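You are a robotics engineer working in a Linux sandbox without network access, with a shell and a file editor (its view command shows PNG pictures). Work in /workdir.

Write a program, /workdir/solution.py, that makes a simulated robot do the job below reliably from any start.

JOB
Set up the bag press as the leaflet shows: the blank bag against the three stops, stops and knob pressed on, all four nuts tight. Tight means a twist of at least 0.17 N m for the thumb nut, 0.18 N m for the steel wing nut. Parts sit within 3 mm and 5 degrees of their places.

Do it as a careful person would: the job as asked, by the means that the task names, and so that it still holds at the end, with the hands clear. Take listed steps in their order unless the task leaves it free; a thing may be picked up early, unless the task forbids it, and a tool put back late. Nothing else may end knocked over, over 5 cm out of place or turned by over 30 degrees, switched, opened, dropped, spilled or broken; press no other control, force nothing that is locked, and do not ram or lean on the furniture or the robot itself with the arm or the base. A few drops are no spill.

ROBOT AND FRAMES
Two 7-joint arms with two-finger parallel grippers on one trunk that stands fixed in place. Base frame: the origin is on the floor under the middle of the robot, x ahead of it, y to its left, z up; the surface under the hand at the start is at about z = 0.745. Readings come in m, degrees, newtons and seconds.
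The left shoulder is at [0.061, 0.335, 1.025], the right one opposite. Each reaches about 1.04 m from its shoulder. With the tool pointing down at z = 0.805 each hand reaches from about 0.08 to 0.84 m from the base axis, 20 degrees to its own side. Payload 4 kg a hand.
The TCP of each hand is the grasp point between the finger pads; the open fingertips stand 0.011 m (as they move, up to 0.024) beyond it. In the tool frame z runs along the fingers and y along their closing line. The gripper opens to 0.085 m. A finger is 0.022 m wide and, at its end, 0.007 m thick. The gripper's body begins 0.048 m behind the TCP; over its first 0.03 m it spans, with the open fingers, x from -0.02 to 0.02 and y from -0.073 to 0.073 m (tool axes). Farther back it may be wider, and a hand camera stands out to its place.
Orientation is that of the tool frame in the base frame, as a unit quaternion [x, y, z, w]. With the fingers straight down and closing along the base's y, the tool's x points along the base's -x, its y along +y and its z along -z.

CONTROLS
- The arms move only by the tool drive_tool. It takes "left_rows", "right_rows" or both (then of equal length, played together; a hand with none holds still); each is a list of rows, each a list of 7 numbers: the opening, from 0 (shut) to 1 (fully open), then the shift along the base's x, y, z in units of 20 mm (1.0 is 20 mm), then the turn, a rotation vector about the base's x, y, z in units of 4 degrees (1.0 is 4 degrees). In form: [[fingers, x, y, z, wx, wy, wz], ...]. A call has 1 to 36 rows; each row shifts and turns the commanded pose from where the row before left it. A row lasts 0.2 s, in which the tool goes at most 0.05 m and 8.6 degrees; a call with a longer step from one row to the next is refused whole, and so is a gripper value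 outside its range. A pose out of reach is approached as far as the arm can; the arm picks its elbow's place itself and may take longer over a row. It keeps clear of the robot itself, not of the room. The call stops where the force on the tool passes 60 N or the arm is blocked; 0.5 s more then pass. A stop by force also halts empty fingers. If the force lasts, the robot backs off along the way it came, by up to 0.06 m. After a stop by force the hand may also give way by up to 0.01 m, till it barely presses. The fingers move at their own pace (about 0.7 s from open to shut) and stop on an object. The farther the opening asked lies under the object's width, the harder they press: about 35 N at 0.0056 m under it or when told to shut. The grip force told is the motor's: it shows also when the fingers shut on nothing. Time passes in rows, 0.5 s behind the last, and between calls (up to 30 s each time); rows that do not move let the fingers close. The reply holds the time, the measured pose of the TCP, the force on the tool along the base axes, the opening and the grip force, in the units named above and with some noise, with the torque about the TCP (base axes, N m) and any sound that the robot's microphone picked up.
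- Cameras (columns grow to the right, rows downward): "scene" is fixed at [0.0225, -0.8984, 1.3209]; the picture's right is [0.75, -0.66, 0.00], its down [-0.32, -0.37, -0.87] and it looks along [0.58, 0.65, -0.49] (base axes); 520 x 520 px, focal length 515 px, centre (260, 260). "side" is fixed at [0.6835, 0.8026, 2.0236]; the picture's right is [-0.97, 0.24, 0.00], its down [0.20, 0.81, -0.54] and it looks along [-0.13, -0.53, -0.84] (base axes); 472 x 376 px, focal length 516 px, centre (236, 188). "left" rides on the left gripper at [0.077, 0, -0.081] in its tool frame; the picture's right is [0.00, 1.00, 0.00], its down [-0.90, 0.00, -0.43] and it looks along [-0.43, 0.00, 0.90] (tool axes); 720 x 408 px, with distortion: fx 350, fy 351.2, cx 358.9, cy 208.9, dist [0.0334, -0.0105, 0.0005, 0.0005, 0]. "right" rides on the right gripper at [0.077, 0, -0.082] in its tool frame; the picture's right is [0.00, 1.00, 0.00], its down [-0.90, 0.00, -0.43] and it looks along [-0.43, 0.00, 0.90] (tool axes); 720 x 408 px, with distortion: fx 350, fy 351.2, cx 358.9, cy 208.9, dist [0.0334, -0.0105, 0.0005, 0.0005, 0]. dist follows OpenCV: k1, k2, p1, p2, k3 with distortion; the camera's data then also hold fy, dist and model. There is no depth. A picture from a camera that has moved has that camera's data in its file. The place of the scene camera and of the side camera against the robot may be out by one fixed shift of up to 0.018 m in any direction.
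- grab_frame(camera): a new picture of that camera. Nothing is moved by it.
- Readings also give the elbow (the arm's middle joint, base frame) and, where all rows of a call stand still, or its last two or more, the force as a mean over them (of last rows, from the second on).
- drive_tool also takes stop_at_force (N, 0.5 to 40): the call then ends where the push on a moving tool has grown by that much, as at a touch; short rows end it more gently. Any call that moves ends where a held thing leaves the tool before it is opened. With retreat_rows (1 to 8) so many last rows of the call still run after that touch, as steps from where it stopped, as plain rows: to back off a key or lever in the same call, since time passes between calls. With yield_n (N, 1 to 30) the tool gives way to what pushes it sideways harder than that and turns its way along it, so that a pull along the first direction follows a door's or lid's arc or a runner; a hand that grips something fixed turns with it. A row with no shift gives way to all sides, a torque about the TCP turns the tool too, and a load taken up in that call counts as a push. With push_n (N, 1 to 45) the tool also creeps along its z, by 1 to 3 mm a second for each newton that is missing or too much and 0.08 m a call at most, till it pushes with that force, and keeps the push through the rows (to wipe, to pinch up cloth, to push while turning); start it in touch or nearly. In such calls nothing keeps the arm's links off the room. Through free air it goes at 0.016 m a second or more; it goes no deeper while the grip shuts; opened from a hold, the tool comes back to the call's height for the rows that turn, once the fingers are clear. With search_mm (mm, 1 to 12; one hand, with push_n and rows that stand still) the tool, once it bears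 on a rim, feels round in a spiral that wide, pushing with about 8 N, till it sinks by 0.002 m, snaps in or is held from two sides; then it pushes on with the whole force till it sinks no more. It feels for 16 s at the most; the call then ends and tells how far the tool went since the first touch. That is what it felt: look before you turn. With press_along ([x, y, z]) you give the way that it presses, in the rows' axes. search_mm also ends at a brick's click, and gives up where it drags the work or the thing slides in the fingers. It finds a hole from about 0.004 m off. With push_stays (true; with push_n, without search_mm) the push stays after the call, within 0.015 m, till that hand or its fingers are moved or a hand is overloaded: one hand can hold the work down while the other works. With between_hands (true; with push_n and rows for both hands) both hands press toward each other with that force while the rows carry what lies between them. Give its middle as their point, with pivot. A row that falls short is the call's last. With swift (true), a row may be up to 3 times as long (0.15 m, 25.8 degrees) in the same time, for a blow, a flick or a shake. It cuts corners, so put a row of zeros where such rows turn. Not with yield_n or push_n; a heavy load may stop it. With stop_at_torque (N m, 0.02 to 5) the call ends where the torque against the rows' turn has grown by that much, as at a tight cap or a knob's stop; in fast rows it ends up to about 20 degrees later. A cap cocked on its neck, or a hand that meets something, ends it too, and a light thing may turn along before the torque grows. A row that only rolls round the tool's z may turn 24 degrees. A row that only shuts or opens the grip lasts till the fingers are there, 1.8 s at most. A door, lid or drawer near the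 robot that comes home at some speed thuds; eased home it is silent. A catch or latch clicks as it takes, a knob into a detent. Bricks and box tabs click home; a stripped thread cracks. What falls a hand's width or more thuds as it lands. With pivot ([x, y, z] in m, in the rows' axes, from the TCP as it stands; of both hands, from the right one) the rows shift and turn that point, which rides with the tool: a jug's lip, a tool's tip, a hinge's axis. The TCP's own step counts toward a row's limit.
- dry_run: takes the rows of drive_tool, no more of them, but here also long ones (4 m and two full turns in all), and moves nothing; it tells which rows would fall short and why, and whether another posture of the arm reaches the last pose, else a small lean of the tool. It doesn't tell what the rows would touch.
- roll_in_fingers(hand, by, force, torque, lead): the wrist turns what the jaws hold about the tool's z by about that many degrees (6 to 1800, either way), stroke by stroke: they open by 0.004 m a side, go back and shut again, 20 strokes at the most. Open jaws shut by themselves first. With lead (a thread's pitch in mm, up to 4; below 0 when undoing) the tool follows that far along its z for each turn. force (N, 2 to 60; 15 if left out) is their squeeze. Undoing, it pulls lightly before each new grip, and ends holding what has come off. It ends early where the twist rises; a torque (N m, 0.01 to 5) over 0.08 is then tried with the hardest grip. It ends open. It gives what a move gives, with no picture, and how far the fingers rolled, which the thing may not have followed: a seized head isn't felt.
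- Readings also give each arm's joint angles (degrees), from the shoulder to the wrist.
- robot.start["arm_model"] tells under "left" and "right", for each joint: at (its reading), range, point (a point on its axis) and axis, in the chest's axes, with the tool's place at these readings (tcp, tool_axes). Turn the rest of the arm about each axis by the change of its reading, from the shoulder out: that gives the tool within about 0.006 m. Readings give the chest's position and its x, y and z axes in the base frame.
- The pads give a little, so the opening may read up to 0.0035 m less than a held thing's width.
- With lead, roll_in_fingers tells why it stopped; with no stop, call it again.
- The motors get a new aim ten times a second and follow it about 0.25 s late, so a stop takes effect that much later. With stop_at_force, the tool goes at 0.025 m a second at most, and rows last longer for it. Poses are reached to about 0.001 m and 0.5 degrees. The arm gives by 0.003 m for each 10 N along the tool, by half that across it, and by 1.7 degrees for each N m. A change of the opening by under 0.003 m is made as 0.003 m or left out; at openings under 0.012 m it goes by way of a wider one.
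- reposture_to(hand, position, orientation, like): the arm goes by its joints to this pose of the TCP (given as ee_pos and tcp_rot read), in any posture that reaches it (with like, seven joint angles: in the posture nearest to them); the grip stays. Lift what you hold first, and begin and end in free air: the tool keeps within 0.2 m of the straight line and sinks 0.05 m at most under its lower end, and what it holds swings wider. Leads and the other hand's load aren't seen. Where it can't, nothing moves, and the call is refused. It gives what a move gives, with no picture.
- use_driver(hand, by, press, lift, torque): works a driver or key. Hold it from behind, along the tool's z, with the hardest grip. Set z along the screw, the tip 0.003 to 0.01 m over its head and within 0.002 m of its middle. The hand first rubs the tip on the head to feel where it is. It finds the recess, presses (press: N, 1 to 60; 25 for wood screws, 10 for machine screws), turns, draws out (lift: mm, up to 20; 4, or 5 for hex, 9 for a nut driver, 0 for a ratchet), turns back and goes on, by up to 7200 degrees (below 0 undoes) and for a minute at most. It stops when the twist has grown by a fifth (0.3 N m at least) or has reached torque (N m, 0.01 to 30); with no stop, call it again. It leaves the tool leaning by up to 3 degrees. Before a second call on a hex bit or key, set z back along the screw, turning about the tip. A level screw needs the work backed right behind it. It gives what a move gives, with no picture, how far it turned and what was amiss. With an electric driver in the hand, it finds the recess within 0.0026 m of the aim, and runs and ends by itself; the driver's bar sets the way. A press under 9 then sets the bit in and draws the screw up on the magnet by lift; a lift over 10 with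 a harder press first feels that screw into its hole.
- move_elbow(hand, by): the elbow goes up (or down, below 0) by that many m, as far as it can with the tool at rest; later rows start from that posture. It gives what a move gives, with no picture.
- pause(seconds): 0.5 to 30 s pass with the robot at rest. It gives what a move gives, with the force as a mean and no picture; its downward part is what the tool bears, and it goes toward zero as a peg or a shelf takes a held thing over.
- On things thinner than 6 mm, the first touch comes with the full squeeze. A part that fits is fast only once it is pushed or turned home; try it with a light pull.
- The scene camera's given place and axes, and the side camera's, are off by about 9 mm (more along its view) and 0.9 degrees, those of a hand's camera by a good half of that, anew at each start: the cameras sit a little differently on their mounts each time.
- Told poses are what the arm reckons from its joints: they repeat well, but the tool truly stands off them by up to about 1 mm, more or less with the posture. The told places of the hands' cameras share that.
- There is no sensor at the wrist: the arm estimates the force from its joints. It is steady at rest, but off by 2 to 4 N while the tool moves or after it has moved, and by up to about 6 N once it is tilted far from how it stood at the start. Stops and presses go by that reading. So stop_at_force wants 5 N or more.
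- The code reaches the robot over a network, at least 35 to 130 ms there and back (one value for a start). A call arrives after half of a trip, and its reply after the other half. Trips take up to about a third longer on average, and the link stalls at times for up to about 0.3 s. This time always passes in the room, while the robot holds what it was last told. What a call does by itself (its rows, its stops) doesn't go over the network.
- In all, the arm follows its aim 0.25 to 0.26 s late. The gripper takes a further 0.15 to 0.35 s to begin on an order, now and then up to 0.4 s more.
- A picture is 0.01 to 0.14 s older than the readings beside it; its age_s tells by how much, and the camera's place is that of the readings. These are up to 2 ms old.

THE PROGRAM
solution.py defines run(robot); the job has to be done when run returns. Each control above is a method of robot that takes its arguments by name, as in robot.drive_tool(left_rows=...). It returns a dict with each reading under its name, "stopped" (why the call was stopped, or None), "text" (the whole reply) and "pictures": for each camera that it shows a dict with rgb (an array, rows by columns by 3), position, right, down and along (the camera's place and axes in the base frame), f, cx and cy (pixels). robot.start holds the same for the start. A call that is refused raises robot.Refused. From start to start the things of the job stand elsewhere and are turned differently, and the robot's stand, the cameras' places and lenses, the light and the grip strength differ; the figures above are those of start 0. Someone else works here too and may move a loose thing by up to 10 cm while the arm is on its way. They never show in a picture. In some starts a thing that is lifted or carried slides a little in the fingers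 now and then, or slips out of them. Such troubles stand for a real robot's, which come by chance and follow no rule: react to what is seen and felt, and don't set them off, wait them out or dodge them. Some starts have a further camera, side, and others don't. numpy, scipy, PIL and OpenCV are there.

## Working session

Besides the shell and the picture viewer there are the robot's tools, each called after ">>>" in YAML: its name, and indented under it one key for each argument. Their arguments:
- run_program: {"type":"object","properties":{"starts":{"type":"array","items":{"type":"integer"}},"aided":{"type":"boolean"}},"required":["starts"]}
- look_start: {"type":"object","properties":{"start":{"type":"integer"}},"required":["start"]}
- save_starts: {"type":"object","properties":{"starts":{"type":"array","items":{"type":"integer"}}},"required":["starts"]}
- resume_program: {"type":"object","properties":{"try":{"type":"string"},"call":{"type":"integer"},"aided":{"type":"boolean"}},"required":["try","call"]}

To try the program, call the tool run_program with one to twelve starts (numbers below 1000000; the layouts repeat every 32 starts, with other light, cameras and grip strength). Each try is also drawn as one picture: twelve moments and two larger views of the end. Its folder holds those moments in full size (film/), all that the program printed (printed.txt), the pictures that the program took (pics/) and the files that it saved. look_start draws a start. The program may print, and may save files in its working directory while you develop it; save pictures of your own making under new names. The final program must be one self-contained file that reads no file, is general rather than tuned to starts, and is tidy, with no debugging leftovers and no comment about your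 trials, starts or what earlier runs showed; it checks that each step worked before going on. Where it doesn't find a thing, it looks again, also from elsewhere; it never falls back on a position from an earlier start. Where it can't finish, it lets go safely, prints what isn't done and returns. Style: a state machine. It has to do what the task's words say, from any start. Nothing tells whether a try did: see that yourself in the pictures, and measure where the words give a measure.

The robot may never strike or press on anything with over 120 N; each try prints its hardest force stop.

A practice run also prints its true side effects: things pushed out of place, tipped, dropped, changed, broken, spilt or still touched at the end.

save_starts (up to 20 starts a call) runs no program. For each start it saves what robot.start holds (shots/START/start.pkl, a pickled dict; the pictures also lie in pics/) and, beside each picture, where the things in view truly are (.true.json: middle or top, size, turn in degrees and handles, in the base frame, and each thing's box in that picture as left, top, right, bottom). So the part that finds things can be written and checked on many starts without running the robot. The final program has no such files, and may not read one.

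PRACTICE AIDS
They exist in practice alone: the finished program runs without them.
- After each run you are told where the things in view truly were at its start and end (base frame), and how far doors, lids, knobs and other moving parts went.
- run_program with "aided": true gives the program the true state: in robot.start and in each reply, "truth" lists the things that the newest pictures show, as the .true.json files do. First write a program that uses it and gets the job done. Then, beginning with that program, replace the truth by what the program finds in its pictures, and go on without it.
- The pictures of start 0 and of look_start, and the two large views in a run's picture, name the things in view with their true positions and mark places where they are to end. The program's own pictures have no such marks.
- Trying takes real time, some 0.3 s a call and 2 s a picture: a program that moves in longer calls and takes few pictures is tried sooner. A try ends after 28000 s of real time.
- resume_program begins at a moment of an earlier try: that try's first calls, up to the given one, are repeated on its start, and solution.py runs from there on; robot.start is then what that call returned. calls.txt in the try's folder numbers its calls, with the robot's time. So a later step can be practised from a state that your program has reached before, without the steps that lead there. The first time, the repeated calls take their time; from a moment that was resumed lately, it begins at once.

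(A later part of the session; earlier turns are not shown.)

```bash
cd /workdir; cat src/h_job.py
```

```text
# ---------------------------------------------------------------- the job

# Places to look at (mm, plate's frame), each with the yaw of the hand.
SURVEY = {"left": [(-330, -60, -90), (-330, 90, 0), (-330, -70, 0), (-330, 230, 90), (-350, 270, 0), (-330, -40, 90),
                   (-110, 30, 45), (-60, 230, 150)],
          "right": [(360, -80, -90), (380, 200, -90), (380, 210, 0), (380, 30, 0), (380, -120, 0), (360, -50, 90),
                    (20, 0, -45), (150, 230, -150)]}
BAG_EDGE = -59.2 * MM
THREAD_PITCH = 1 * MM
MOST_TROUBLES, MOST_ROUNDS = 8, 14


class Trouble(Exception):
    """Something did not go as planned."""


class Step:
    """One part to be fitted: its place on its base, and how far above that place it first meets the base (mm).

    A part that has to be pressed or screwed home stays perched above its place till then.
    """

    def __init__(self, kind, base, spot, entry, perch=0.0, yaw=0.0):
        self.kind, self.base, self.spot = kind, base, placed(*np.multiply(spot, MM), yaw)
        self.entry, self.perch = entry * MM, perch * MM
        self.troubles = self.rounds = self.stagings = self.searches = 0


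def leaflet_steps():
    return ([Step(STOP, PLATE, (*xy, 0), 9, 3) for xy in STOP_PINS]
            + [Step(REST, PLATE, (*xy, 0), 14) for xy in REST_PLACES]
            + [Step(BLOCK, PLATE, (*xy, 0), 40) for xy in HINGE_STUDS]
            + [Step(BAR, PLATE, (0, 96.7, 0), 21)]
            + [Step(KEEPER, PLATE, (*xy, 21), 19) for xy in HINGE_STUDS]
            + [Step(THUMB_NUT, PLATE, (*xy, 30), 10, 6.5) for xy in HINGE_STUDS]
            + [Step(BAG, PLATE, (19, -1.7, 0), 18), Step(SCREEN, BAR, (0, -96.2, 3), 19)]
            + [Step(JAW, BAR, (*xy, 23), 21) for xy in BAR_STUDS]
            + [Step(WING_NUT, BAR, (*xy, 31.3), 12.7, 9, 90) for xy in BAR_STUDS]
            + [Step(KNOB, SCREEN, (0, -85, 20), 9, 3), Step(SQUEEGEE, PLATE, (0, SLOT_Y, 0), 18)])


class Job:
    """The state machine.  A state is a method that returns the next state, or raises Trouble."""

    def __init__(self, robot):
        self.robot, self.world, self.steps = robot, World(), leaflet_steps()
        self.arms = [Arm(robot, side) for side in ("left", "right")]
        self.arm = self.thing = self.transfer = self.target = self.lost_at = None
        self.holding = False

    def run(self, state):
        while state:
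            try:
                state = state()
            except (Trouble, self.robot.Refused) as trouble:
                print(f"{self.step.kind.name}: {trouble}")
                self.step.troubles += 1
                state = None if state == self.give_up else self.recover if self.step.troubles < MOST_TROUBLES else self.give_up

    @property
    def step(self):
        return self.steps[0]

    @property
    def goal(self):
        return self.world.one(self.step.base).pose @ self.step.spot

    def favouring(self, arm, by):
        return {other: by * (other is not arm) for other in self.arms}

    def nearest_arm(self, place):
        return min(self.arms, key=lambda arm: np.linalg.norm(arm.shoulder - place))

    # ------------------------------------------------------------ moving and looking

    def use(self, arm):
        """Makes this the working arm, with the other one out of its way."""
        if self.arm not in (None, arm):
            self.park()
        self.arm = arm

    def park(self):
        self.go(Pose(self.arm.shoulder + 0.29 * X + 0.21 * self.arm.outward + 0.03 * Z, DOWN))

    def go(self, pose, opening=None):
        """Takes the hand, and what it holds, through free air to the pose."""
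        arm, load = self.arm, self.thing if self.holding else None
        if opening is not None:
            arm.asked_opening = opening
        for attempt in range(3):
            way = route(self.world, arm, pose, load)
            if way and arm.move(*way):
                arm.raise_elbow()
                return
            log("go failed", bool(way), arm.reply["stopped"], pose.p - arm.pose.p)  #DEV
            arm.take_pose_as_aim()
            self.check_hold()
            arm.raise_elbow()
            if attempt or not way:
                retreat = Pose(arm.shoulder + (0.36, 0, 0.09), tool_rotation(arm.yaw))
                arm.move(*route(self.world, arm, retreat, load) or [arm.aim.raised(0.05)])
                arm.unwind()
        raise Trouble("the arm found no way")

    def check_hold(self):
        if self.holding and self.arm.opening < self.transfer.width - 5 * MM:
            held = self.arm.pose @ self.thing.in_hand
            lowest = held(self.thing.shape.corners)[:, 2].min()
            self.thing.pose, self.holding = held.raised(self.world.ground(held.p[None], self.thing)[0] - lowest), False
            raise Trouble("it slipped out of the fingers")

    def look_at(self, place, span, yaw=None, *but):
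        """Two views of the place, from a little apart."""
        arm, pose = self.arm, viewpoint(self.world, self.arm, place, span, yaw, *but)
        if not pose:
            raise Trouble("there is no view of it")
        self.go(pose, FULL_OPENING)
        views = [arm.look()]
        others = [pose.shifted(side * 0.05 * pose.R[:, 1]) for side in (1, -1)]
        other = min(others, key=lambda it: arm.strain(it.p, it.R) - 99 * self.world.clearance(hand_boxes(FULL_OPENING), it))
        self.go(other if arm.strain(other.p, other.R) < np.inf else pose.raised(0.03))
        return views + [arm.look()]

    def tour(self, arm, spots, span):
        """Pictures of these spots; those that the arm cannot get to see are left out."""
        pictures = []
        for x, y, yaw in spots:
            target = self.world.plate.pose((x * MM, y * MM, 0.06 if abs(yaw) == 150 else -PLATE_THICKNESS))
            pose = viewpoint(self.world, arm, target, span, yaw)
            if pose:
                self.use(arm)
                self.go(pose, FULL_OPENING)
                pictures.append(arm.picture())
        return pictures

    def sight_base(self, views):
        """Where these views put the step's place; that cancels the errors of the arm and its camera."""
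        base = self.world.one(self.step.base)
        views = self.world.dress(views, base, *self.world.all(PINS))
        pose = fit(views, base.shape, base.pose, (1.5, 1.5, 0.02, 0.01, 0.01, 0.1), (4, 3, 2))
        pins = pins_near(base.kind, *self.step.spot.p[:2])
        if pins:
            starts = [pose.shifted((x * MM, y * MM, 0)) for x, y in itertools.product((-3, -1.5, 0, 1.5, 3), repeat=2)]
            fitted = max((fit(views, pins, start, (1, 1, 0.02, 0.01, 0.01, 0.01), (2, 2)) for start in starts),
                         key=lambda it: edge_score(views, pins, it))
            log("base", ((pose @ self.step.spot).p - self.goal.p) / MM, "pins", ((fitted @ self.step.spot).p - self.goal.p) / MM, edge_support(views, pins, fitted))  #DEV
            show("pins", views[0], (pins, fitted))  #DEV
            if edge_score(views, pins, fitted) > 0.35:
                pose = fitted
        return pose @ self.step.spot

    def sight_in_place(self, views):
        """Tells whether these views show the part at the step's place or perched over it; if so, its pose is set."""
        thing, step = self.thing, self.step
        views = self.world.dress(views, thing)
        starts = [self.goal @ placed(z=rise, yaw=yaw) for rise in {0, step.perch}
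                  for yaw in (range(0, 180, 12) if step.kind is WING_NUT else [0])]
        fits = [fit(views, thing.shape, start, (2, 2, 2, 1.5, 1.5, 5), (8, 6, 4, 3, 2, 2)) for start in starts]
        seen = best(Thing(thing.kind, pose, edge_score(views, thing.shape, pose)) for pose in fits)
        log("in place", (seen.place - self.goal(thing.shape.centre)) / MM, rotation_vector(seen.pose.R @ self.goal.R.T), seen.rating)  #DEV
        show("check", views[0], (thing.shape, seen.pose))  #DEV
        if seen.rating < 0.45 or not self.at_place(seen):
            return False
        thing.pose = seen.pose
        return True

    # ------------------------------------------------------------ states: finding things

    def find_plate(self):
        """Looks from where the hands start, from their easy postures, and then from ever higher up."""
        views = [arm.view(self.robot.start["pictures"][arm.side]) for arm in self.arms]
        for rise in (0, 0.06, 0.12):
            for arm in self.arms:
                arm.move(arm.aim.shifted(rise * (Z - arm.outward))) if rise else arm.unwind()
                views.append(arm.look())
            for view in views:
                view.grey = colour_cast(view.smooth[view.open_area > 0][::50])
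            self.world.spot_plate(views)
            if self.world.plate:
                return self.survey
        return self.give_up

    def survey(self):
        """Tours the bench with both cameras, calibrates them on those pictures, and finds all the things."""
        world, views = self.world, []
        for arm in self.arms:
            pictures = self.tour(arm, SURVEY[arm.side], 0.28)
            if not calibrate(arm, pictures):
                raise Trouble(f"the {arm.side} camera does not make out its fingers")
            bench = world.plate.pose(np.random.default_rng(0).uniform((0.26, -0.18, -0.018), (0.46, 0.37, -0.018), (300, 3)) * (-arm.outward[1], 1, 1))
            own = [arm.view(picture) for picture in pictures]
            arm.grey = colour_cast(np.vstack([view.sample(view.project(bench)[None])[0][view.sees(bench)] for view in own]))
            views += [arm.view(picture) for picture in pictures]
        world.spot_fixtures(views)
        world.spot_loose_things(views, LOOSE_KINDS)
        log_world(world)  #DEV
        return self.choose

    def choose(self):
        """Picks the part for the leaflet's next step."""
        world = self.world
        world.hunches = [hunch for hunch in world.hunches if any(map(world.missing, hunch[1]))]
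        if not self.steps:
            return self.finish
        if world.hunches:
            return self.follow_hunch
        if not world.loose(self.step.kind):
            return self.search
        self.step.rounds += 1
        self.thing = min(world.loose(self.step.kind), key=lambda thing: (
            not self.at_place(thing), not self.in_the_way(thing), thing.troubles, thing is not self.thing,
            thing.pose.tilt + 50 * np.linalg.norm(thing.place - self.goal.p)))
        if not self.in_the_way(self.thing):
            self.thing = next(filter(self.in_the_way, world.loose(*SMALL_KINDS)), self.thing)
        return self.inspect if self.step.rounds <= MOST_ROUNDS else self.give_up

    def in_the_way(self, thing):
        """Whether the thing lies at, under or next to the step's place."""
        points = self.goal.inv(thing.pose(thing.shape.points))[:, :2]
        corners = self.step.kind.shape.corners[:, :2]
        return ((points > corners.min(0) - 8 * MM) & (points < corners.max(0) + 8 * MM)).all(1).any()

    def at_place(self, thing):
        """Whether the thing sits at the step's place, or perches over it."""
        if thing.kind is not self.step.kind:
            return False
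        apart = thing.place - self.goal(thing.shape.centre)
        if thing.kind is BAG:
            return thing.pose.tilt < 20 and np.linalg.norm(apart) < 0.06
        turned = min(np.linalg.norm(rotation_vector((thing.pose @ same).R @ self.goal.R.T)) for same in thing.kind.same)
        return (np.linalg.norm(apart[:2]) < 4.5 * MM and -3 * MM < apart[2] < self.step.perch + 3 * MM
                and (thing.pose.tilt < 9 if self.step.perch else turned < 5))

    def follow_hunch(self):
        """Takes a close look at the likeliest of the patches that were unclear from afar."""
        self.world.hunches.sort(key=lambda hunch: hunch[0])
        _, kinds, place = self.world.hunches.pop()
        if viewpoint(self.world, self.nearest_arm(place), place, 0.17):
            self.use(self.nearest_arm(place))
            seen = self.world.spot_at(self.look_at(place, 0.17), kinds, place)
            log("hunch", place, seen and (seen.kind.name, seen.rating))  #DEV
        return self.choose

    def search(self):
        """Looks for the missing part: round where it was last, else over the whole bench, from new sides each time."""
        step, views = self.step, []
        if self.lost_at is not None:
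            x, y, _ = self.world.plate.pose.inv(self.lost_at) / MM
            tours = {self.nearest_arm(self.lost_at): [(x, y - 50, 0), (x, y + 50, 0), (x - 50, y, 90), (x + 50, y, -90)]}
            self.lost_at = None
        elif step.searches < 3:
            step.searches += 1
            tours = {arm: [(x * -arm.outward[1], y, (-45, 45, 110)[step.searches - 1] * arm.outward[1])
                           for x, y in ((100, -160), (300, -130), (470, -130), (470, 60), (300, 60), (470, 260), (300, 260), (100, 60))]
                     for arm in self.arms}
        else:
            return self.give_up
        for arm, spots in tours.items():
            views += [arm.view(picture) for picture in self.tour(arm, spots, 0.26)]
        self.world.spot_loose_things(views, [step.kind])
        self.world.spot_loose_things(views, [step.kind] * (not self.world.loose(step.kind)), True)
        log_world(self.world)  #DEV
        return self.choose

    def next_transfer(self, arms):
        step, goal = self.step, self.goal
        if self.thing.kind is not step.kind:
            return plan_rough_transfer(self.world, arms, self.thing)
        if step.kind is BAG:
            goal = goal @ Pose((4 * MM, BAG_EDGE + 8 * MM, 59 * MM), turn(X, 90))
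        return (plan_transfer(self.world, arms, self.thing, goal, step.entry, 3 * (1 + step.stagings))
                or plan_rough_transfer(self.world, arms, self.thing))

    def inspect(self):
        """Takes a close look at the part, with the hand that is to pick it up."""
        thing, yaw = self.thing, None
        transfer = None if self.at_place(thing) else self.next_transfer(self.favouring(self.arm, 0.3))
        if transfer and thing.kind in SMALL_KINDS:
            yaw = yaw_and_lean((transfer.start @ transfer.take).R)[0]
        self.use(transfer.arm if transfer else self.nearest_arm(thing.place))
        views = self.look_at(thing.place, 0.15 + thing.shape.radius, yaw, thing)
        if thing.kind is self.step.kind and self.in_the_way(thing) and self.sight_in_place(views):
            return self.fasten
        seen = self.world.spot_again(views, thing)
        log("inspect", thing.kind.name, seen and (seen.kind.name, (seen.place - thing.place) / MM, seen.pose.p, seen.pose.yaw, seen.pose.tilt, seen.rating))  #DEV
        show("inspect", views[0], ((seen or thing).shape, (seen or thing).pose))  #DEV
        if not seen or seen.kind is not thing.kind:
            self.lost_at = thing.place
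            raise Trouble("it is not where it was seen")
        self.thing, seen.troubles = seen, thing.troubles
        if self.at_place(seen):
< truncated lines 294-315 >
... thing.shape, seen), edge_score(views, thing.shape, seen))  #DEV
        show("pregrasp", views[0], (thing.shape, seen))  #DEV
        if thing.kind is not BAG:
            if edge_score(views, thing.shape, seen) < 0.35:
                raise Trouble("it has been moved")
            tool = seen @ transfer.take
        if not (arm.move(tool.shifted(0.03 * back)) and arm.move(tool, pace=0.005, stop_at_force=12)):
            raise Trouble("the fingers met something on their way down")
        arm.set_opening(0 if transfer.rough else max(0, transfer.width - 8 * MM))
        log("gripped", arm.opening, transfer.width, (arm.pose.inv @ tool).p / MM)  #DEV
        if transfer.rough:
            transfer.width = max(arm.opening, 8 * MM)
        if abs(arm.opening - transfer.width + MM) > 3.5 * MM:
            raise Trouble("the fingers did not shut on it")
        thing.in_hand = Pose((arm.pose.inv @ tool).p * (1, 0, 1)) @ transfer.hold.inv
        self.holding = True
        arm.move(arm.aim.raised(0.045), pace=0.012)
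        self.check_hold()
        return self.carry

    def sight_held(self, view):
        """Finds how the part sits in the fingers: as it was taken, unless the picture clearly shows that it slid."""
        thing = self.thing
        expected, axes = view.hand @ thing.in_hand, view.hand.R
        pose = fit([view], thing.shape, expected, (1, 0.05, 0.02, 0.02, 0.1, 0.02), (5, 3, 2, 2), axes)
        starts = [expected.turned(turn(axes[:, 1], angle), view.hand.p).shifted(-drop * Z) for angle in (-8, 0, 8) for drop in (0, 4 * MM)]
        slid = max((fit([view], thing.shape, start, (5, 0.05, 5, 0.05, 10, 0.05), (10, 6, 4, 3, 2, 2), axes) for start in starts),
                   key=lambda it: edge_score([view], thing.shape, it))
        scores = [edge_score([view], thing.shape, it) for it in (pose, slid)]
        log("held", *[(axes.T @ (it(thing.shape.centre) - expected(thing.shape.centre)) / MM, axes.T @ rotation_vector(it.R @ expected.R.T)) for it in (pose, slid)], scores)  #DEV
        clearly = scores[1] > scores[0] + 0.1 + 0.2 * ramp(distance(slid, pose), 4 * MM, 1.5 * MM)
        thing.in_hand = view.hand.inv @ (slid if clearly else pose)
        show("held", view, (thing.shape, view.hand @ thing.in_hand))  #DEV
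        if max(scores) < 0.25:
            raise Trouble("it has twisted in the fingers")

    def carry(self):
        """Brings the part near its target, and looks at both."""
        arm, thing, transfer, step = self.arm, self.thing, self.transfer, self.step
        self.target = transfer.goal
        above = (self.target @ thing.in_hand.inv).raised(0.018 + step.entry * transfer.final)
        if thing.kind is BAG:
            self.go(above)
            return self.lay_bag
        base = self.world.one(step.base)
        landmarks = base.pose((pins_near(base.kind, *step.spot.p[:2]) or base.shape).points)
        self.go(hover_pose(self.world, arm, thing, above, landmarks) if transfer.final else above)
        view = arm.look()
        if not transfer.rough:
            self.sight_held(view)
        if not transfer.final:
            step.stagings += 1
            return self.set_down
        thing.pose = view.hand @ thing.in_hand
        self.target = self.sight_base([view]) @ self.goal.inv @ self.target
        return self.seat

    def set_down(self):
        """Lowers the part onto the mat, for a new grip or for the other hand."""
        tool = self.target @ self.thing.in_hand.inv
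        self.go(tool.raised(0.015))
        self.arm.move(tool.raised(-0.5 * MM), pace=0.004, stop_at_force=10)
        log("set down", (self.arm.pose.p - tool.p) / MM, self.arm.reply["stopped"])  #DEV
        self.release()
        return self.choose

    def seat(self):
        """Lowers the part onto its pins or into its place, feeling for them."""
        arm, step, tool = self.arm, self.step, self.target @ self.thing.in_hand.inv
        self.go(tool.raised(step.entry + 0.015))
        arm.move(tool.raised(step.entry + 2 * MM), pace=0.005)
        for _ in range(3):
            self.check_hold()
            arm.feel_down(12)
            log("seat", (arm.pose.p - tool.p) / MM, rotation_vector(arm.pose.R @ tool.R.T), arm.reply["stopped"])  #DEV
            if arm.pose.p[2] - tool.p[2] < step.perch + 1.5 * MM:
                self.release()
                return self.fasten
        raise Trouble("it does not go down")

    def release(self):
        arm = self.arm
        self.thing.pose, self.holding = arm.pose @ self.thing.in_hand, False
        arm.set_opening(self.transfer.last_opening)
        arm.move(arm.aim.shifted(0.04 * way_out(arm.aim)), pace=0.015)

    def lay_bag(self):
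        """Stands the bag just behind the front stops, and lowers it onto its back with the far finger."""
        arm, bag = self.arm, self.thing
        tool, foot = self.target @ bag.in_hand.inv, self.target((0, -57.5 * MM, 0))
        across = self.goal.R[:, 0]
        leaning = tool.turned(turn(across, -10), foot)
        arm.move(tool, leaning, pace=0.006, swing=3)
        snap("bag0", arm)  #DEV
        self.holding = False
        arm.set_opening(0.022)
        snap("bag1", arm)  #DEV
        top = self.target((0, 57.5 * MM, 0))
        tips = leaning((0, 0, fingertip(0.022) - 0.014))
        along = (tips - top) @ across * across
        arc = [Pose(foot + turn(across, -angle) @ (top - foot) + along - 0.011 * self.goal.R[:, 1] - (fingertip(0.022) - 0.014) * tool.R[:, 2], tool.R)
               for angle in range(20, 61, 5)]
        arm.move(*arc, pace=0.008, swing=3)
        snap("bag2", arm)  #DEV
        arm.move(arm.aim.shifted(0.02 * self.goal.R[:, 1]), arm.aim.shifted(0.025 * self.goal.R[:, 1] + 0.04 * Z), pace=0.006)
        bag.pose = self.goal.shifted(4 * MM * across)
        return self.align_bag

    # ------------------------------------------------------------ states: making a part fast

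    def fasten(self):
        return {STOP: self.press, KNOB: self.press, THUMB_NUT: self.screw_thumb_nut, WING_NUT: self.screw_wing_nut,
                BAG: self.align_bag}.get(self.step.kind, self.check)

    def press(self):
        """Presses the part home with the shut fingertips, listening for its snap."""
        thing = self.thing
        top = np.r_[thing.pose.p[:2], self.goal(thing.shape.corners)[:, 2].max()]
        stance = fingertip_stance(self.world, self.favouring(self.arm, 1), top, thing)
        if not stance:
            raise Trouble("no hand can press it")
        arm, pose = stance
        self.use(arm)
        self.go(pose.raised(0.015), 0)
        arm.move(pose.raised(-0.045), pace=0.003, stop_at_force=40)
        snapped, left = "snap" in arm.reply["text"], arm.pose.p[2] - pose.p[2]
        log("pressed", (arm.pose.p - pose.p) / MM, arm.force, snapped)  #DEV
        arm.move(pose.raised(0.03))
        if abs(left) > (3 if snapped else 1.2) * MM:
            raise Trouble("it is not home")
        thing.pose = Pose(np.r_[thing.pose.p[:2], self.goal.p[2]], self.goal.R)
        return self.check

    def begin_strokes(self, height, opening, carried):
        """Strokes round the nut as it will sit in the end, and how far above that it is now."""
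        nut = self.thing
        rise = np.clip(nut.pose.p[2] - self.goal.p[2], 0, self.step.perch)
        nut.pose = placed(*nut.pose.p[:2], self.goal.p[2], nut.pose.yaw)
        strokes = plan_strokes(self.world, self.favouring(self.arm, 1), nut, height, opening, carried)
        if not strokes:
            raise Trouble("no hand can turn it")
        log("strokes", strokes.arm.side, strokes.lean, strokes.first, strokes.last, rise / MM)  #DEV
        self.use(strokes.arm)
        return strokes, rise

    def twist(self, strokes, yaw, rise, steps):
        """Turns on in small steps from this yaw; the torques met."""
        torques = []
        for step in range(steps):
            self.arm.move(strokes.at(yaw - 3 * (step + 1), rise))
            torques.append(self.arm.torque[2])
        return np.array(torques)

    def screw_thumb_nut(self):
        """Turns the nut with the hardest grip, stroke by stroke, till the fingers slip on it."""
        strokes, rise = self.begin_strokes(6.5 * MM, 0.034, True)
        arm, first, last = self.arm, strokes.first, strokes.last + 18
        self.go(strokes.at(first, rise + 0.03), 0.034)
        if not arm.move(strokes.at(first, rise), pace=0.005, stop_at_force=12):
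            raise Trouble("the fingers met something on their way down")
        while rise > -5 * THREAD_PITCH:
            arm.set_opening(0.015)
            if abs(arm.opening - 0.023) > 3 * MM:
                raise Trouble("the fingers did not shut on it")
            strokes.sweep(first, last, max(rise, 0))
            torques = self.twist(strokes, last, max(rise, 0), 6 if rise < 2 * THREAD_PITCH else 1)
            log("stroke", rise / MM, (arm.pose.p - arm.aim.p) / MM, arm.force, torques)  #DEV
            arm.set_opening(0.034)
            if len(torques) > 1 and torques.mean() > 0.16:
                arm.move(arm.aim.raised(0.04), pace=0.015)
                return self.check
            rise -= (first - last) / 360 * THREAD_PITCH
            strokes.sweep(last - 3 * len(torques), first, max(rise, 0))
        raise Trouble("it does not get tight")

    def screw_wing_nut(self):
        """Drives the wings round between the nearly shut fingers, half a turn a time, till the twist rises."""
        strokes, rise = self.begin_strokes(10 * MM, 0.047, False)
        arm, wings, last = self.arm, self.thing.pose.yaw, strokes.last + 15

        def entry():
            return strokes.first - (strokes.first - wings) % 180

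        yaw = entry()
        self.go(strokes.at(yaw, rise + 0.035), 0.03)
        if not arm.move(strokes.at(yaw, rise), pace=0.005, stop_at_force=12):
            raise Trouble("the fingers met something on their way down")
        while rise > -5 * THREAD_PITCH:
            arm.set_opening(0.02)
            if arm.opening > 0.026:
                raise Trouble("the wings lie across the fingers")
            through = strokes.sweep(yaw, last, max(rise, 0), stop_at_torque=0.4)
            log("stroke", rise / MM, yaw, arm.yaw, (arm.pose.p - arm.aim.p) / MM, arm.force, arm.torque, arm.reply["stopped"])  #DEV
            rise -= max(yaw - arm.yaw - 35, 0) / 360 * THREAD_PITCH
            wings, yaw = arm.yaw + 35, arm.yaw
            if not through:
                torques = self.twist(strokes, yaw, max(rise, 0), 3)
                log("twist", torques, arm.opening)  #DEV
                if torques.max() > 0.3:
                    arm.move(strokes.at(wings - 10, max(rise, 0)))
                    arm.move(arm.aim.raised(0.04), pace=0.015)
                    self.thing.pose = placed(*self.thing.pose.p, wings)
                    return self.check
            arm.set_opening(0.047)
            strokes.sweep(arm.yaw, entry(), max(rise, 0))
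            yaw = entry()
        raise Trouble("it does not get tight")

    def align_bag(self):
        """Slides the bag against the three stops under a fingertip."""
        bag = self.thing
        for _ in range(6):
            views = self.look_at(self.goal.p, 0.3, 0, bag)
            goal = self.sight_base(views)
            starts = [bag.pose.shifted(shift) for shift in lathe([(0, 0), (0.01, 0)], sides=4)[3:]]
            seen = best(self.world.without(bag).sight(views, BAG, start, (8, 8, 0.05, 0.02, 0.02, 4)) for start in starts)
            bag.pose, off = seen.pose, goal.inv @ seen.pose
            log("bag", off.p / MM, off.yaw, seen.rating)  #DEV
            show("bag", views[0], (bag.shape, bag.pose))  #DEV
            if seen.rating < DOUBTFUL:
                raise Trouble("it does not lie flat on the plate")
            if np.linalg.norm(off.p[:2]) < 1.2 * MM and abs(off.yaw) < 0.5:
                return self.next_step
            reach = (goal.p - bag.pose.p) * (1, 1, 0)
            reach += MM * unit(reach)
            stance = fingertip_stance(self.world, self.favouring(self.arm, 1), bag.pose((0, -0.02, MM)), bag, reach=reach)
            if not stance:
                raise Trouble("no hand can slide it")
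            arm, pose = stance
            self.use(arm)
            self.go(pose.raised(0.015), 0)
            arm.move(pose.raised(-0.005), pace=0.002, stop_at_force=6)
            log("touch", (arm.pose.p - pose.p) / MM, arm.force)  #DEV
            arm.move(arm.aim.raised(-2 * MM))
            arm.move(arm.aim.shifted(reach), pace=0.002)
            log("dragged", reach / MM, arm.force)  #DEV
            arm.move(arm.aim.raised(0.03))
            bag.pose = goal
        raise Trouble("it does not come to lie against the stops")

    # ------------------------------------------------------------ states: checking, recovering, ending

    def check(self):
        """Looks whether the part sits at its place; if not, it finds out how else the part lies."""
        thing = self.thing
        views = self.look_at(thing.place, 0.15 + thing.shape.radius, None, thing)
        if not self.sight_in_place(views):
            self.thing = self.world.spot_again(views, thing)
            self.lost_at = None if self.thing else thing.place
            raise Trouble("it does not sit at its place")
        upright = turn(Z, thing.pose.yaw) if thing.kind in (BAR, SCREEN, WING_NUT) else self.goal.R
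        thing.pose = Pose(np.r_[thing.pose.p[:2], self.goal.p[2]], upright)
        return self.next_step

    def next_step(self):
        self.thing.seated = True
        self.steps.pop(0)
        return self.choose

    def recover(self):
        """Frees the hand, setting down what it holds, so that the step can begin anew."""
        arm, thing = self.arm, self.thing
        if not self.world.all(PINS):
            return self.survey if self.world.plate else self.find_plate
        if thing:
            thing.troubles += 1
        arm.take_pose_as_aim()
        if self.holding:
            arm.move(arm.aim.raised(0.05), pace=0.015)
            self.check_hold()
            self.target = plan_putting_aside(self.world, arm, thing)
            if self.target:
                return self.set_down
            return self.give_up
        if self.world.clearance(hand_boxes(arm.opening), arm.pose) < 0.01:
            arm.set_opening(min(arm.opening + 2 * PLAY, FULL_OPENING))
            arm.move(arm.aim.raised(0.04), pace=0.015)
        return self.choose

    def give_up(self):
        """Lets go of what is held where it touches down, and tells what is not done."""
        print("Not done:", ", ".join(step.kind.name for step in self.steps))
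        if self.holding:
            self.arm.move(self.arm.aim.raised(MAT_LEVEL - self.arm.aim.p[2]), pace=0.005, stop_at_force=8)
            self.release()
        if self.arm:
            self.park()

    def finish(self):
        self.park()
        print("The bag press is set up.")


def run(robot):
    job = Job(robot)
    job.run(job.find_plate)
```

```bash
cd /workdir; sed -n 290,320p src/h_job.py; cat src/c_arm.py
```

```text
            self.lost_at = thing.place
            raise Trouble("it is not where it was seen")
        self.thing, seen.troubles = seen, thing.troubles
        if self.at_place(seen):
            return self.fasten
        return self.choose if np.linalg.norm(seen.place - thing.place) > 0.03 else self.plan

    def plan(self):
        self.transfer = self.next_transfer(self.favouring(self.arm, 2))
        if not self.transfer:
            raise Trouble("no hand can take it to its place")
        log_transfer(self.transfer)  #DEV
        self.use(self.transfer.arm)
        return self.grasp

    # ------------------------------------------------------------ states: moving a part

    def grasp(self):
        """Makes sure from just above that the part is still there, takes it and lifts it."""
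        arm, thing, transfer = self.arm, self.thing, self.transfer
        tool = transfer.start @ transfer.take
        back = way_out(tool)
        self.go(tool.shifted(0.035 * back), transfer.first_opening)
        views = self.world.dress([arm.look()], thing)
        seen = fit(views, thing.shape, transfer.start, (2, 2, 0.02, 0.02, 0.02, 1), (6, 4, 3, 2))
        log("pregrasp", (seen(thing.shape.centre) - thing.place) / MM, rotation_vector(seen.R @ transfer.start.R.T), edge_support(views, thing.shape, seen), edge_score(views, thing.shape, seen))  #DEV
        show("pregrasp", views[0], (thing.shape, seen))  #DEV
        if thing.kind is not BAG:
            if edge_score(views, thing.shape, seen) < 0.35:
                raise Trouble("it has been moved")
            tool = seen @ transfer.take


# ---------------------------------------------------------------- the arms

def tool_rotation(yaw, lean=(0, 0, 0)):
    """The tool pointing down with its camera toward the yaw, then leant by a level rotation vector."""
    return Rotation.from_rotvec(lean, degrees=True).as_matrix() @ turn(Z, yaw) @ DOWN


def yaw_and_lean(R):
    lean = unit(np.cross(-Z, R[:, 2])) * angle_between(-Z, R[:, 2])
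    return heading(Rotation.from_rotvec(lean, degrees=True).inv().apply(R[:, 0])), lean


def distance(a, b):
    """One figure for how far two poses lie apart: a degree counts as a millimetre."""
    return np.linalg.norm(a.p - b.p) + np.linalg.norm(rotation_vector(a.R @ b.R.T)) * MM


class Arm:
    """One arm with its gripper and its camera."""

    def __init__(self, robot, side):
        self.robot, self.side = robot, side
        self.outward = -Y if side == "right" else Y
        self.shoulder = SHOULDER * (1, self.outward[1], 1)
        self.read(robot.start)
        self.aim, self.yaw = self.pose, yaw_and_lean(self.pose.R)[0]
        self.asked_opening = self.opening
        self.told_camera = self.pose.inv @ View(robot.start["pictures"][side]).told
        self.mount, self.grey = Pose(), np.ones(3)

    def read(self, reply):
        def value(name):
            return np.array(reply[f"{self.side}_{name}"], float)

        self.reply = reply
        self.pose = Pose(value("ee_pos"), Rotation.from_quat(value("tcp_rot")).as_matrix())
        self.opening, self.force, self.torque = float(value("opening")), value("contact_force"), value("ft_torque")
        self.elbow = value("elbow")

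    def posture(self, p, R):
        """With the elbow upright: the wrist's distance from the shoulder, and its twist, bend and winding."""
        def signed(a, b, about):
            return np.degrees(np.arctan2((np.cross(a, b) * about).sum(-1), (a * b).sum(-1)))

        along = R[..., 2]
        reach = p - WRIST_BEHIND * along - self.shoulder
        span = np.linalg.norm(reach, axis=-1, keepdims=True)
        elbow_axis = unit(np.cross(Z, reach))
        cosine = np.clip((span ** 2 + FOREARM ** 2 - UPPER_ARM ** 2) / (2 * span * FOREARM), -1, 1)
        forearm = (cosine * reach - np.sqrt(1 - cosine ** 2) * np.cross(reach, elbow_axis)) / span
        hinge = unit(np.cross(forearm, along))
        return span[..., 0], signed(elbow_axis, hinge, forearm), signed(forearm, along, hinge), signed(hinge, -R[..., 1], -along)

    def strain(self, p, R):
        """How awkward these poses are for the arm: 0 where it is at ease, infinite out of its reach."""
        span, twist, bend, wind = self.posture(p, R)
        strain = (ramp(span, 0.7, 0.726) + ramp(span, 0.3, 0.255) + 2 * ramp(bend, 22, 8) + ramp(bend, 100, 112)
                  + ramp(np.abs(twist), 60, 115) + 0.3 * ramp(np.abs(wind), 90, 155) + 2 * ramp(np.abs(wind), 155, 180))
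        return np.where((span > 0.255) & (span < 0.726) & (bend < 112) & (np.abs(twist) < 115), strain, np.inf)

    def winding(self, pose, yaw):
        """How far the wrist is wound at this pose with this unwrapped yaw."""
        plain = yaw - heading(pose.p - WRIST_BEHIND * pose.R[:, 2] - self.shoulder)
        return plain + np.clip(wrap(self.posture(pose.p, pose.R)[3] - plain), -60, 60)

    def course(self, waypoints, pace=0.045, swing=8.0):
        """Poses from the aim through the waypoints, a row apart, each with its unwrapped yaw."""
        here, yaw = self.aim, self.yaw
        steps = []
        for there in waypoints:
            lean = yaw_and_lean(here.R)[1]
            new_yaw, new_lean = yaw_and_lean(there.R)
            new_yaw = yaw + wrap(new_yaw - yaw)
            if np.linalg.norm(there.p - here.p) > 0.1 or abs(new_yaw - yaw) > 20:
                new_yaw -= 360 * round(self.winding(there, new_yaw) / 360)
            sweep = abs(new_yaw - yaw) + np.linalg.norm(new_lean - lean)
            count = int(np.ceil(max(np.linalg.norm(there.p - here.p) / pace, sweep / swing, 1e-6)))
            for s in np.arange(1, count + 1) / count:
                part_yaw = yaw + s * (new_yaw - yaw)
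                steps.append((Pose(here.p + s * (there.p - here.p), tool_rotation(part_yaw, lean + s * (new_lean - lean))), part_yaw))
            here, yaw = there, new_yaw
        return steps

    def rows(self, poses):
        return [[float(np.clip(self.asked_opening / FULL_OPENING, 0, 1)), *((b.p - a.p) / 0.02).tolist(),
                 *(rotation_vector(b.R @ a.R.T) / 4).tolist()] for a, b in zip([self.aim] + poses, poses)]

    def drive(self, rows, **options):
        self.read(self.robot.drive_tool(**{f"{self.side}_rows": rows}, **options))
        return self.reply["stopped"]

    def take_pose_as_aim(self):
        """After a call that ended elsewhere than planned: the last joint tells which way the wrist is wound."""
        self.aim, self.yaw = self.pose, yaw_and_lean(self.pose.R)[0]
        wound = -self.outward[1] * self.reply[f"{self.side}_joint angles"][6]
        self.yaw += 360 * round((wound - self.winding(self.pose, self.yaw)) / 360)

    def move(self, *waypoints, opening=None, pace=0.045, swing=8.0, **options):
        """Goes through the waypoints; tells whether it got there.  The aim follows the robot's commanded pose."""
        if opening is not None:
            self.asked_opening = opening
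        steps = self.course(waypoints, pace, swing)
        for first in range(0, len(steps), 36):
            chunk = steps[first:first + 36]
            stopped = self.drive(self.rows([pose for pose, _ in chunk]), **options)
            if stopped and "row's line" in stopped and "stop_at_force" in options:
                along = unit(chunk[-1][0].p - self.aim.p)
                self.aim = self.aim.shifted(along * (along @ (self.pose.p - self.aim.p)))
                return False
            if stopped or "now the measured one" in self.reply["text"]:
                self.take_pose_as_aim()
                return False
            self.aim, self.yaw = chunk[-1]
        log_miss(self)  #DEV
        return distance(self.aim, self.pose) < 3.5 * MM

    def set_opening(self, opening):
        self.asked_opening = opening
        self.drive(self.rows([self.aim]))

    def feel_down(self, force):
        """Presses down, and feels round in a spiral where it bears on a rim."""
        self.drive(self.rows([self.aim] * 2), push_n=force, search_mm=4, press_along=[0, 0, -1])
        self.take_pose_as_aim()

    def raise_elbow(self):
        """Brings the elbow back upright if it has swung aside."""
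        reach = self.pose.p - WRIST_BEHIND * self.pose.R[:, 2] - self.shoulder
        along = unit(reach)
        bulge = self.elbow - self.shoulder - along * (along @ (self.elbow - self.shoulder))
        upright = unit(Z - along * along[2]) * np.linalg.norm(bulge)
        if angle_between(bulge, upright) > 25 and upright[2] - bulge[2] > 0.012:
            self.read(self.robot.move_elbow(hand=self.side, by=float(upright[2] - bulge[2])))

    def unwind(self):
        """From free air, goes by its joints to an easy posture high over the bench."""
        home = Pose(self.shoulder + (0.36, 0, 0.09), DOWN)
        self.read(self.robot.reposture_to(hand=self.side, position=home.p.tolist(), like=[0, 15, 0, 85, 0, 80, 0],
                                          orientation=Rotation.from_matrix(home.R).as_quat().tolist()))
        self.aim, self.yaw = home, 0.0

    def picture(self):
        return self.robot.grab_frame(camera=self.side)["pictures"][self.side]

    def view(self, picture, opening=None):
        view = View(picture, self.mount, self.grey)
        view.hand = view.told @ self.told_camera.inv
        view.blockers = [(finger_shape(round((opening or self.opening) / MM)), view.hand, 0.6 * MM)]
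        return view

    def look(self):
        return self.view(self.picture())
```

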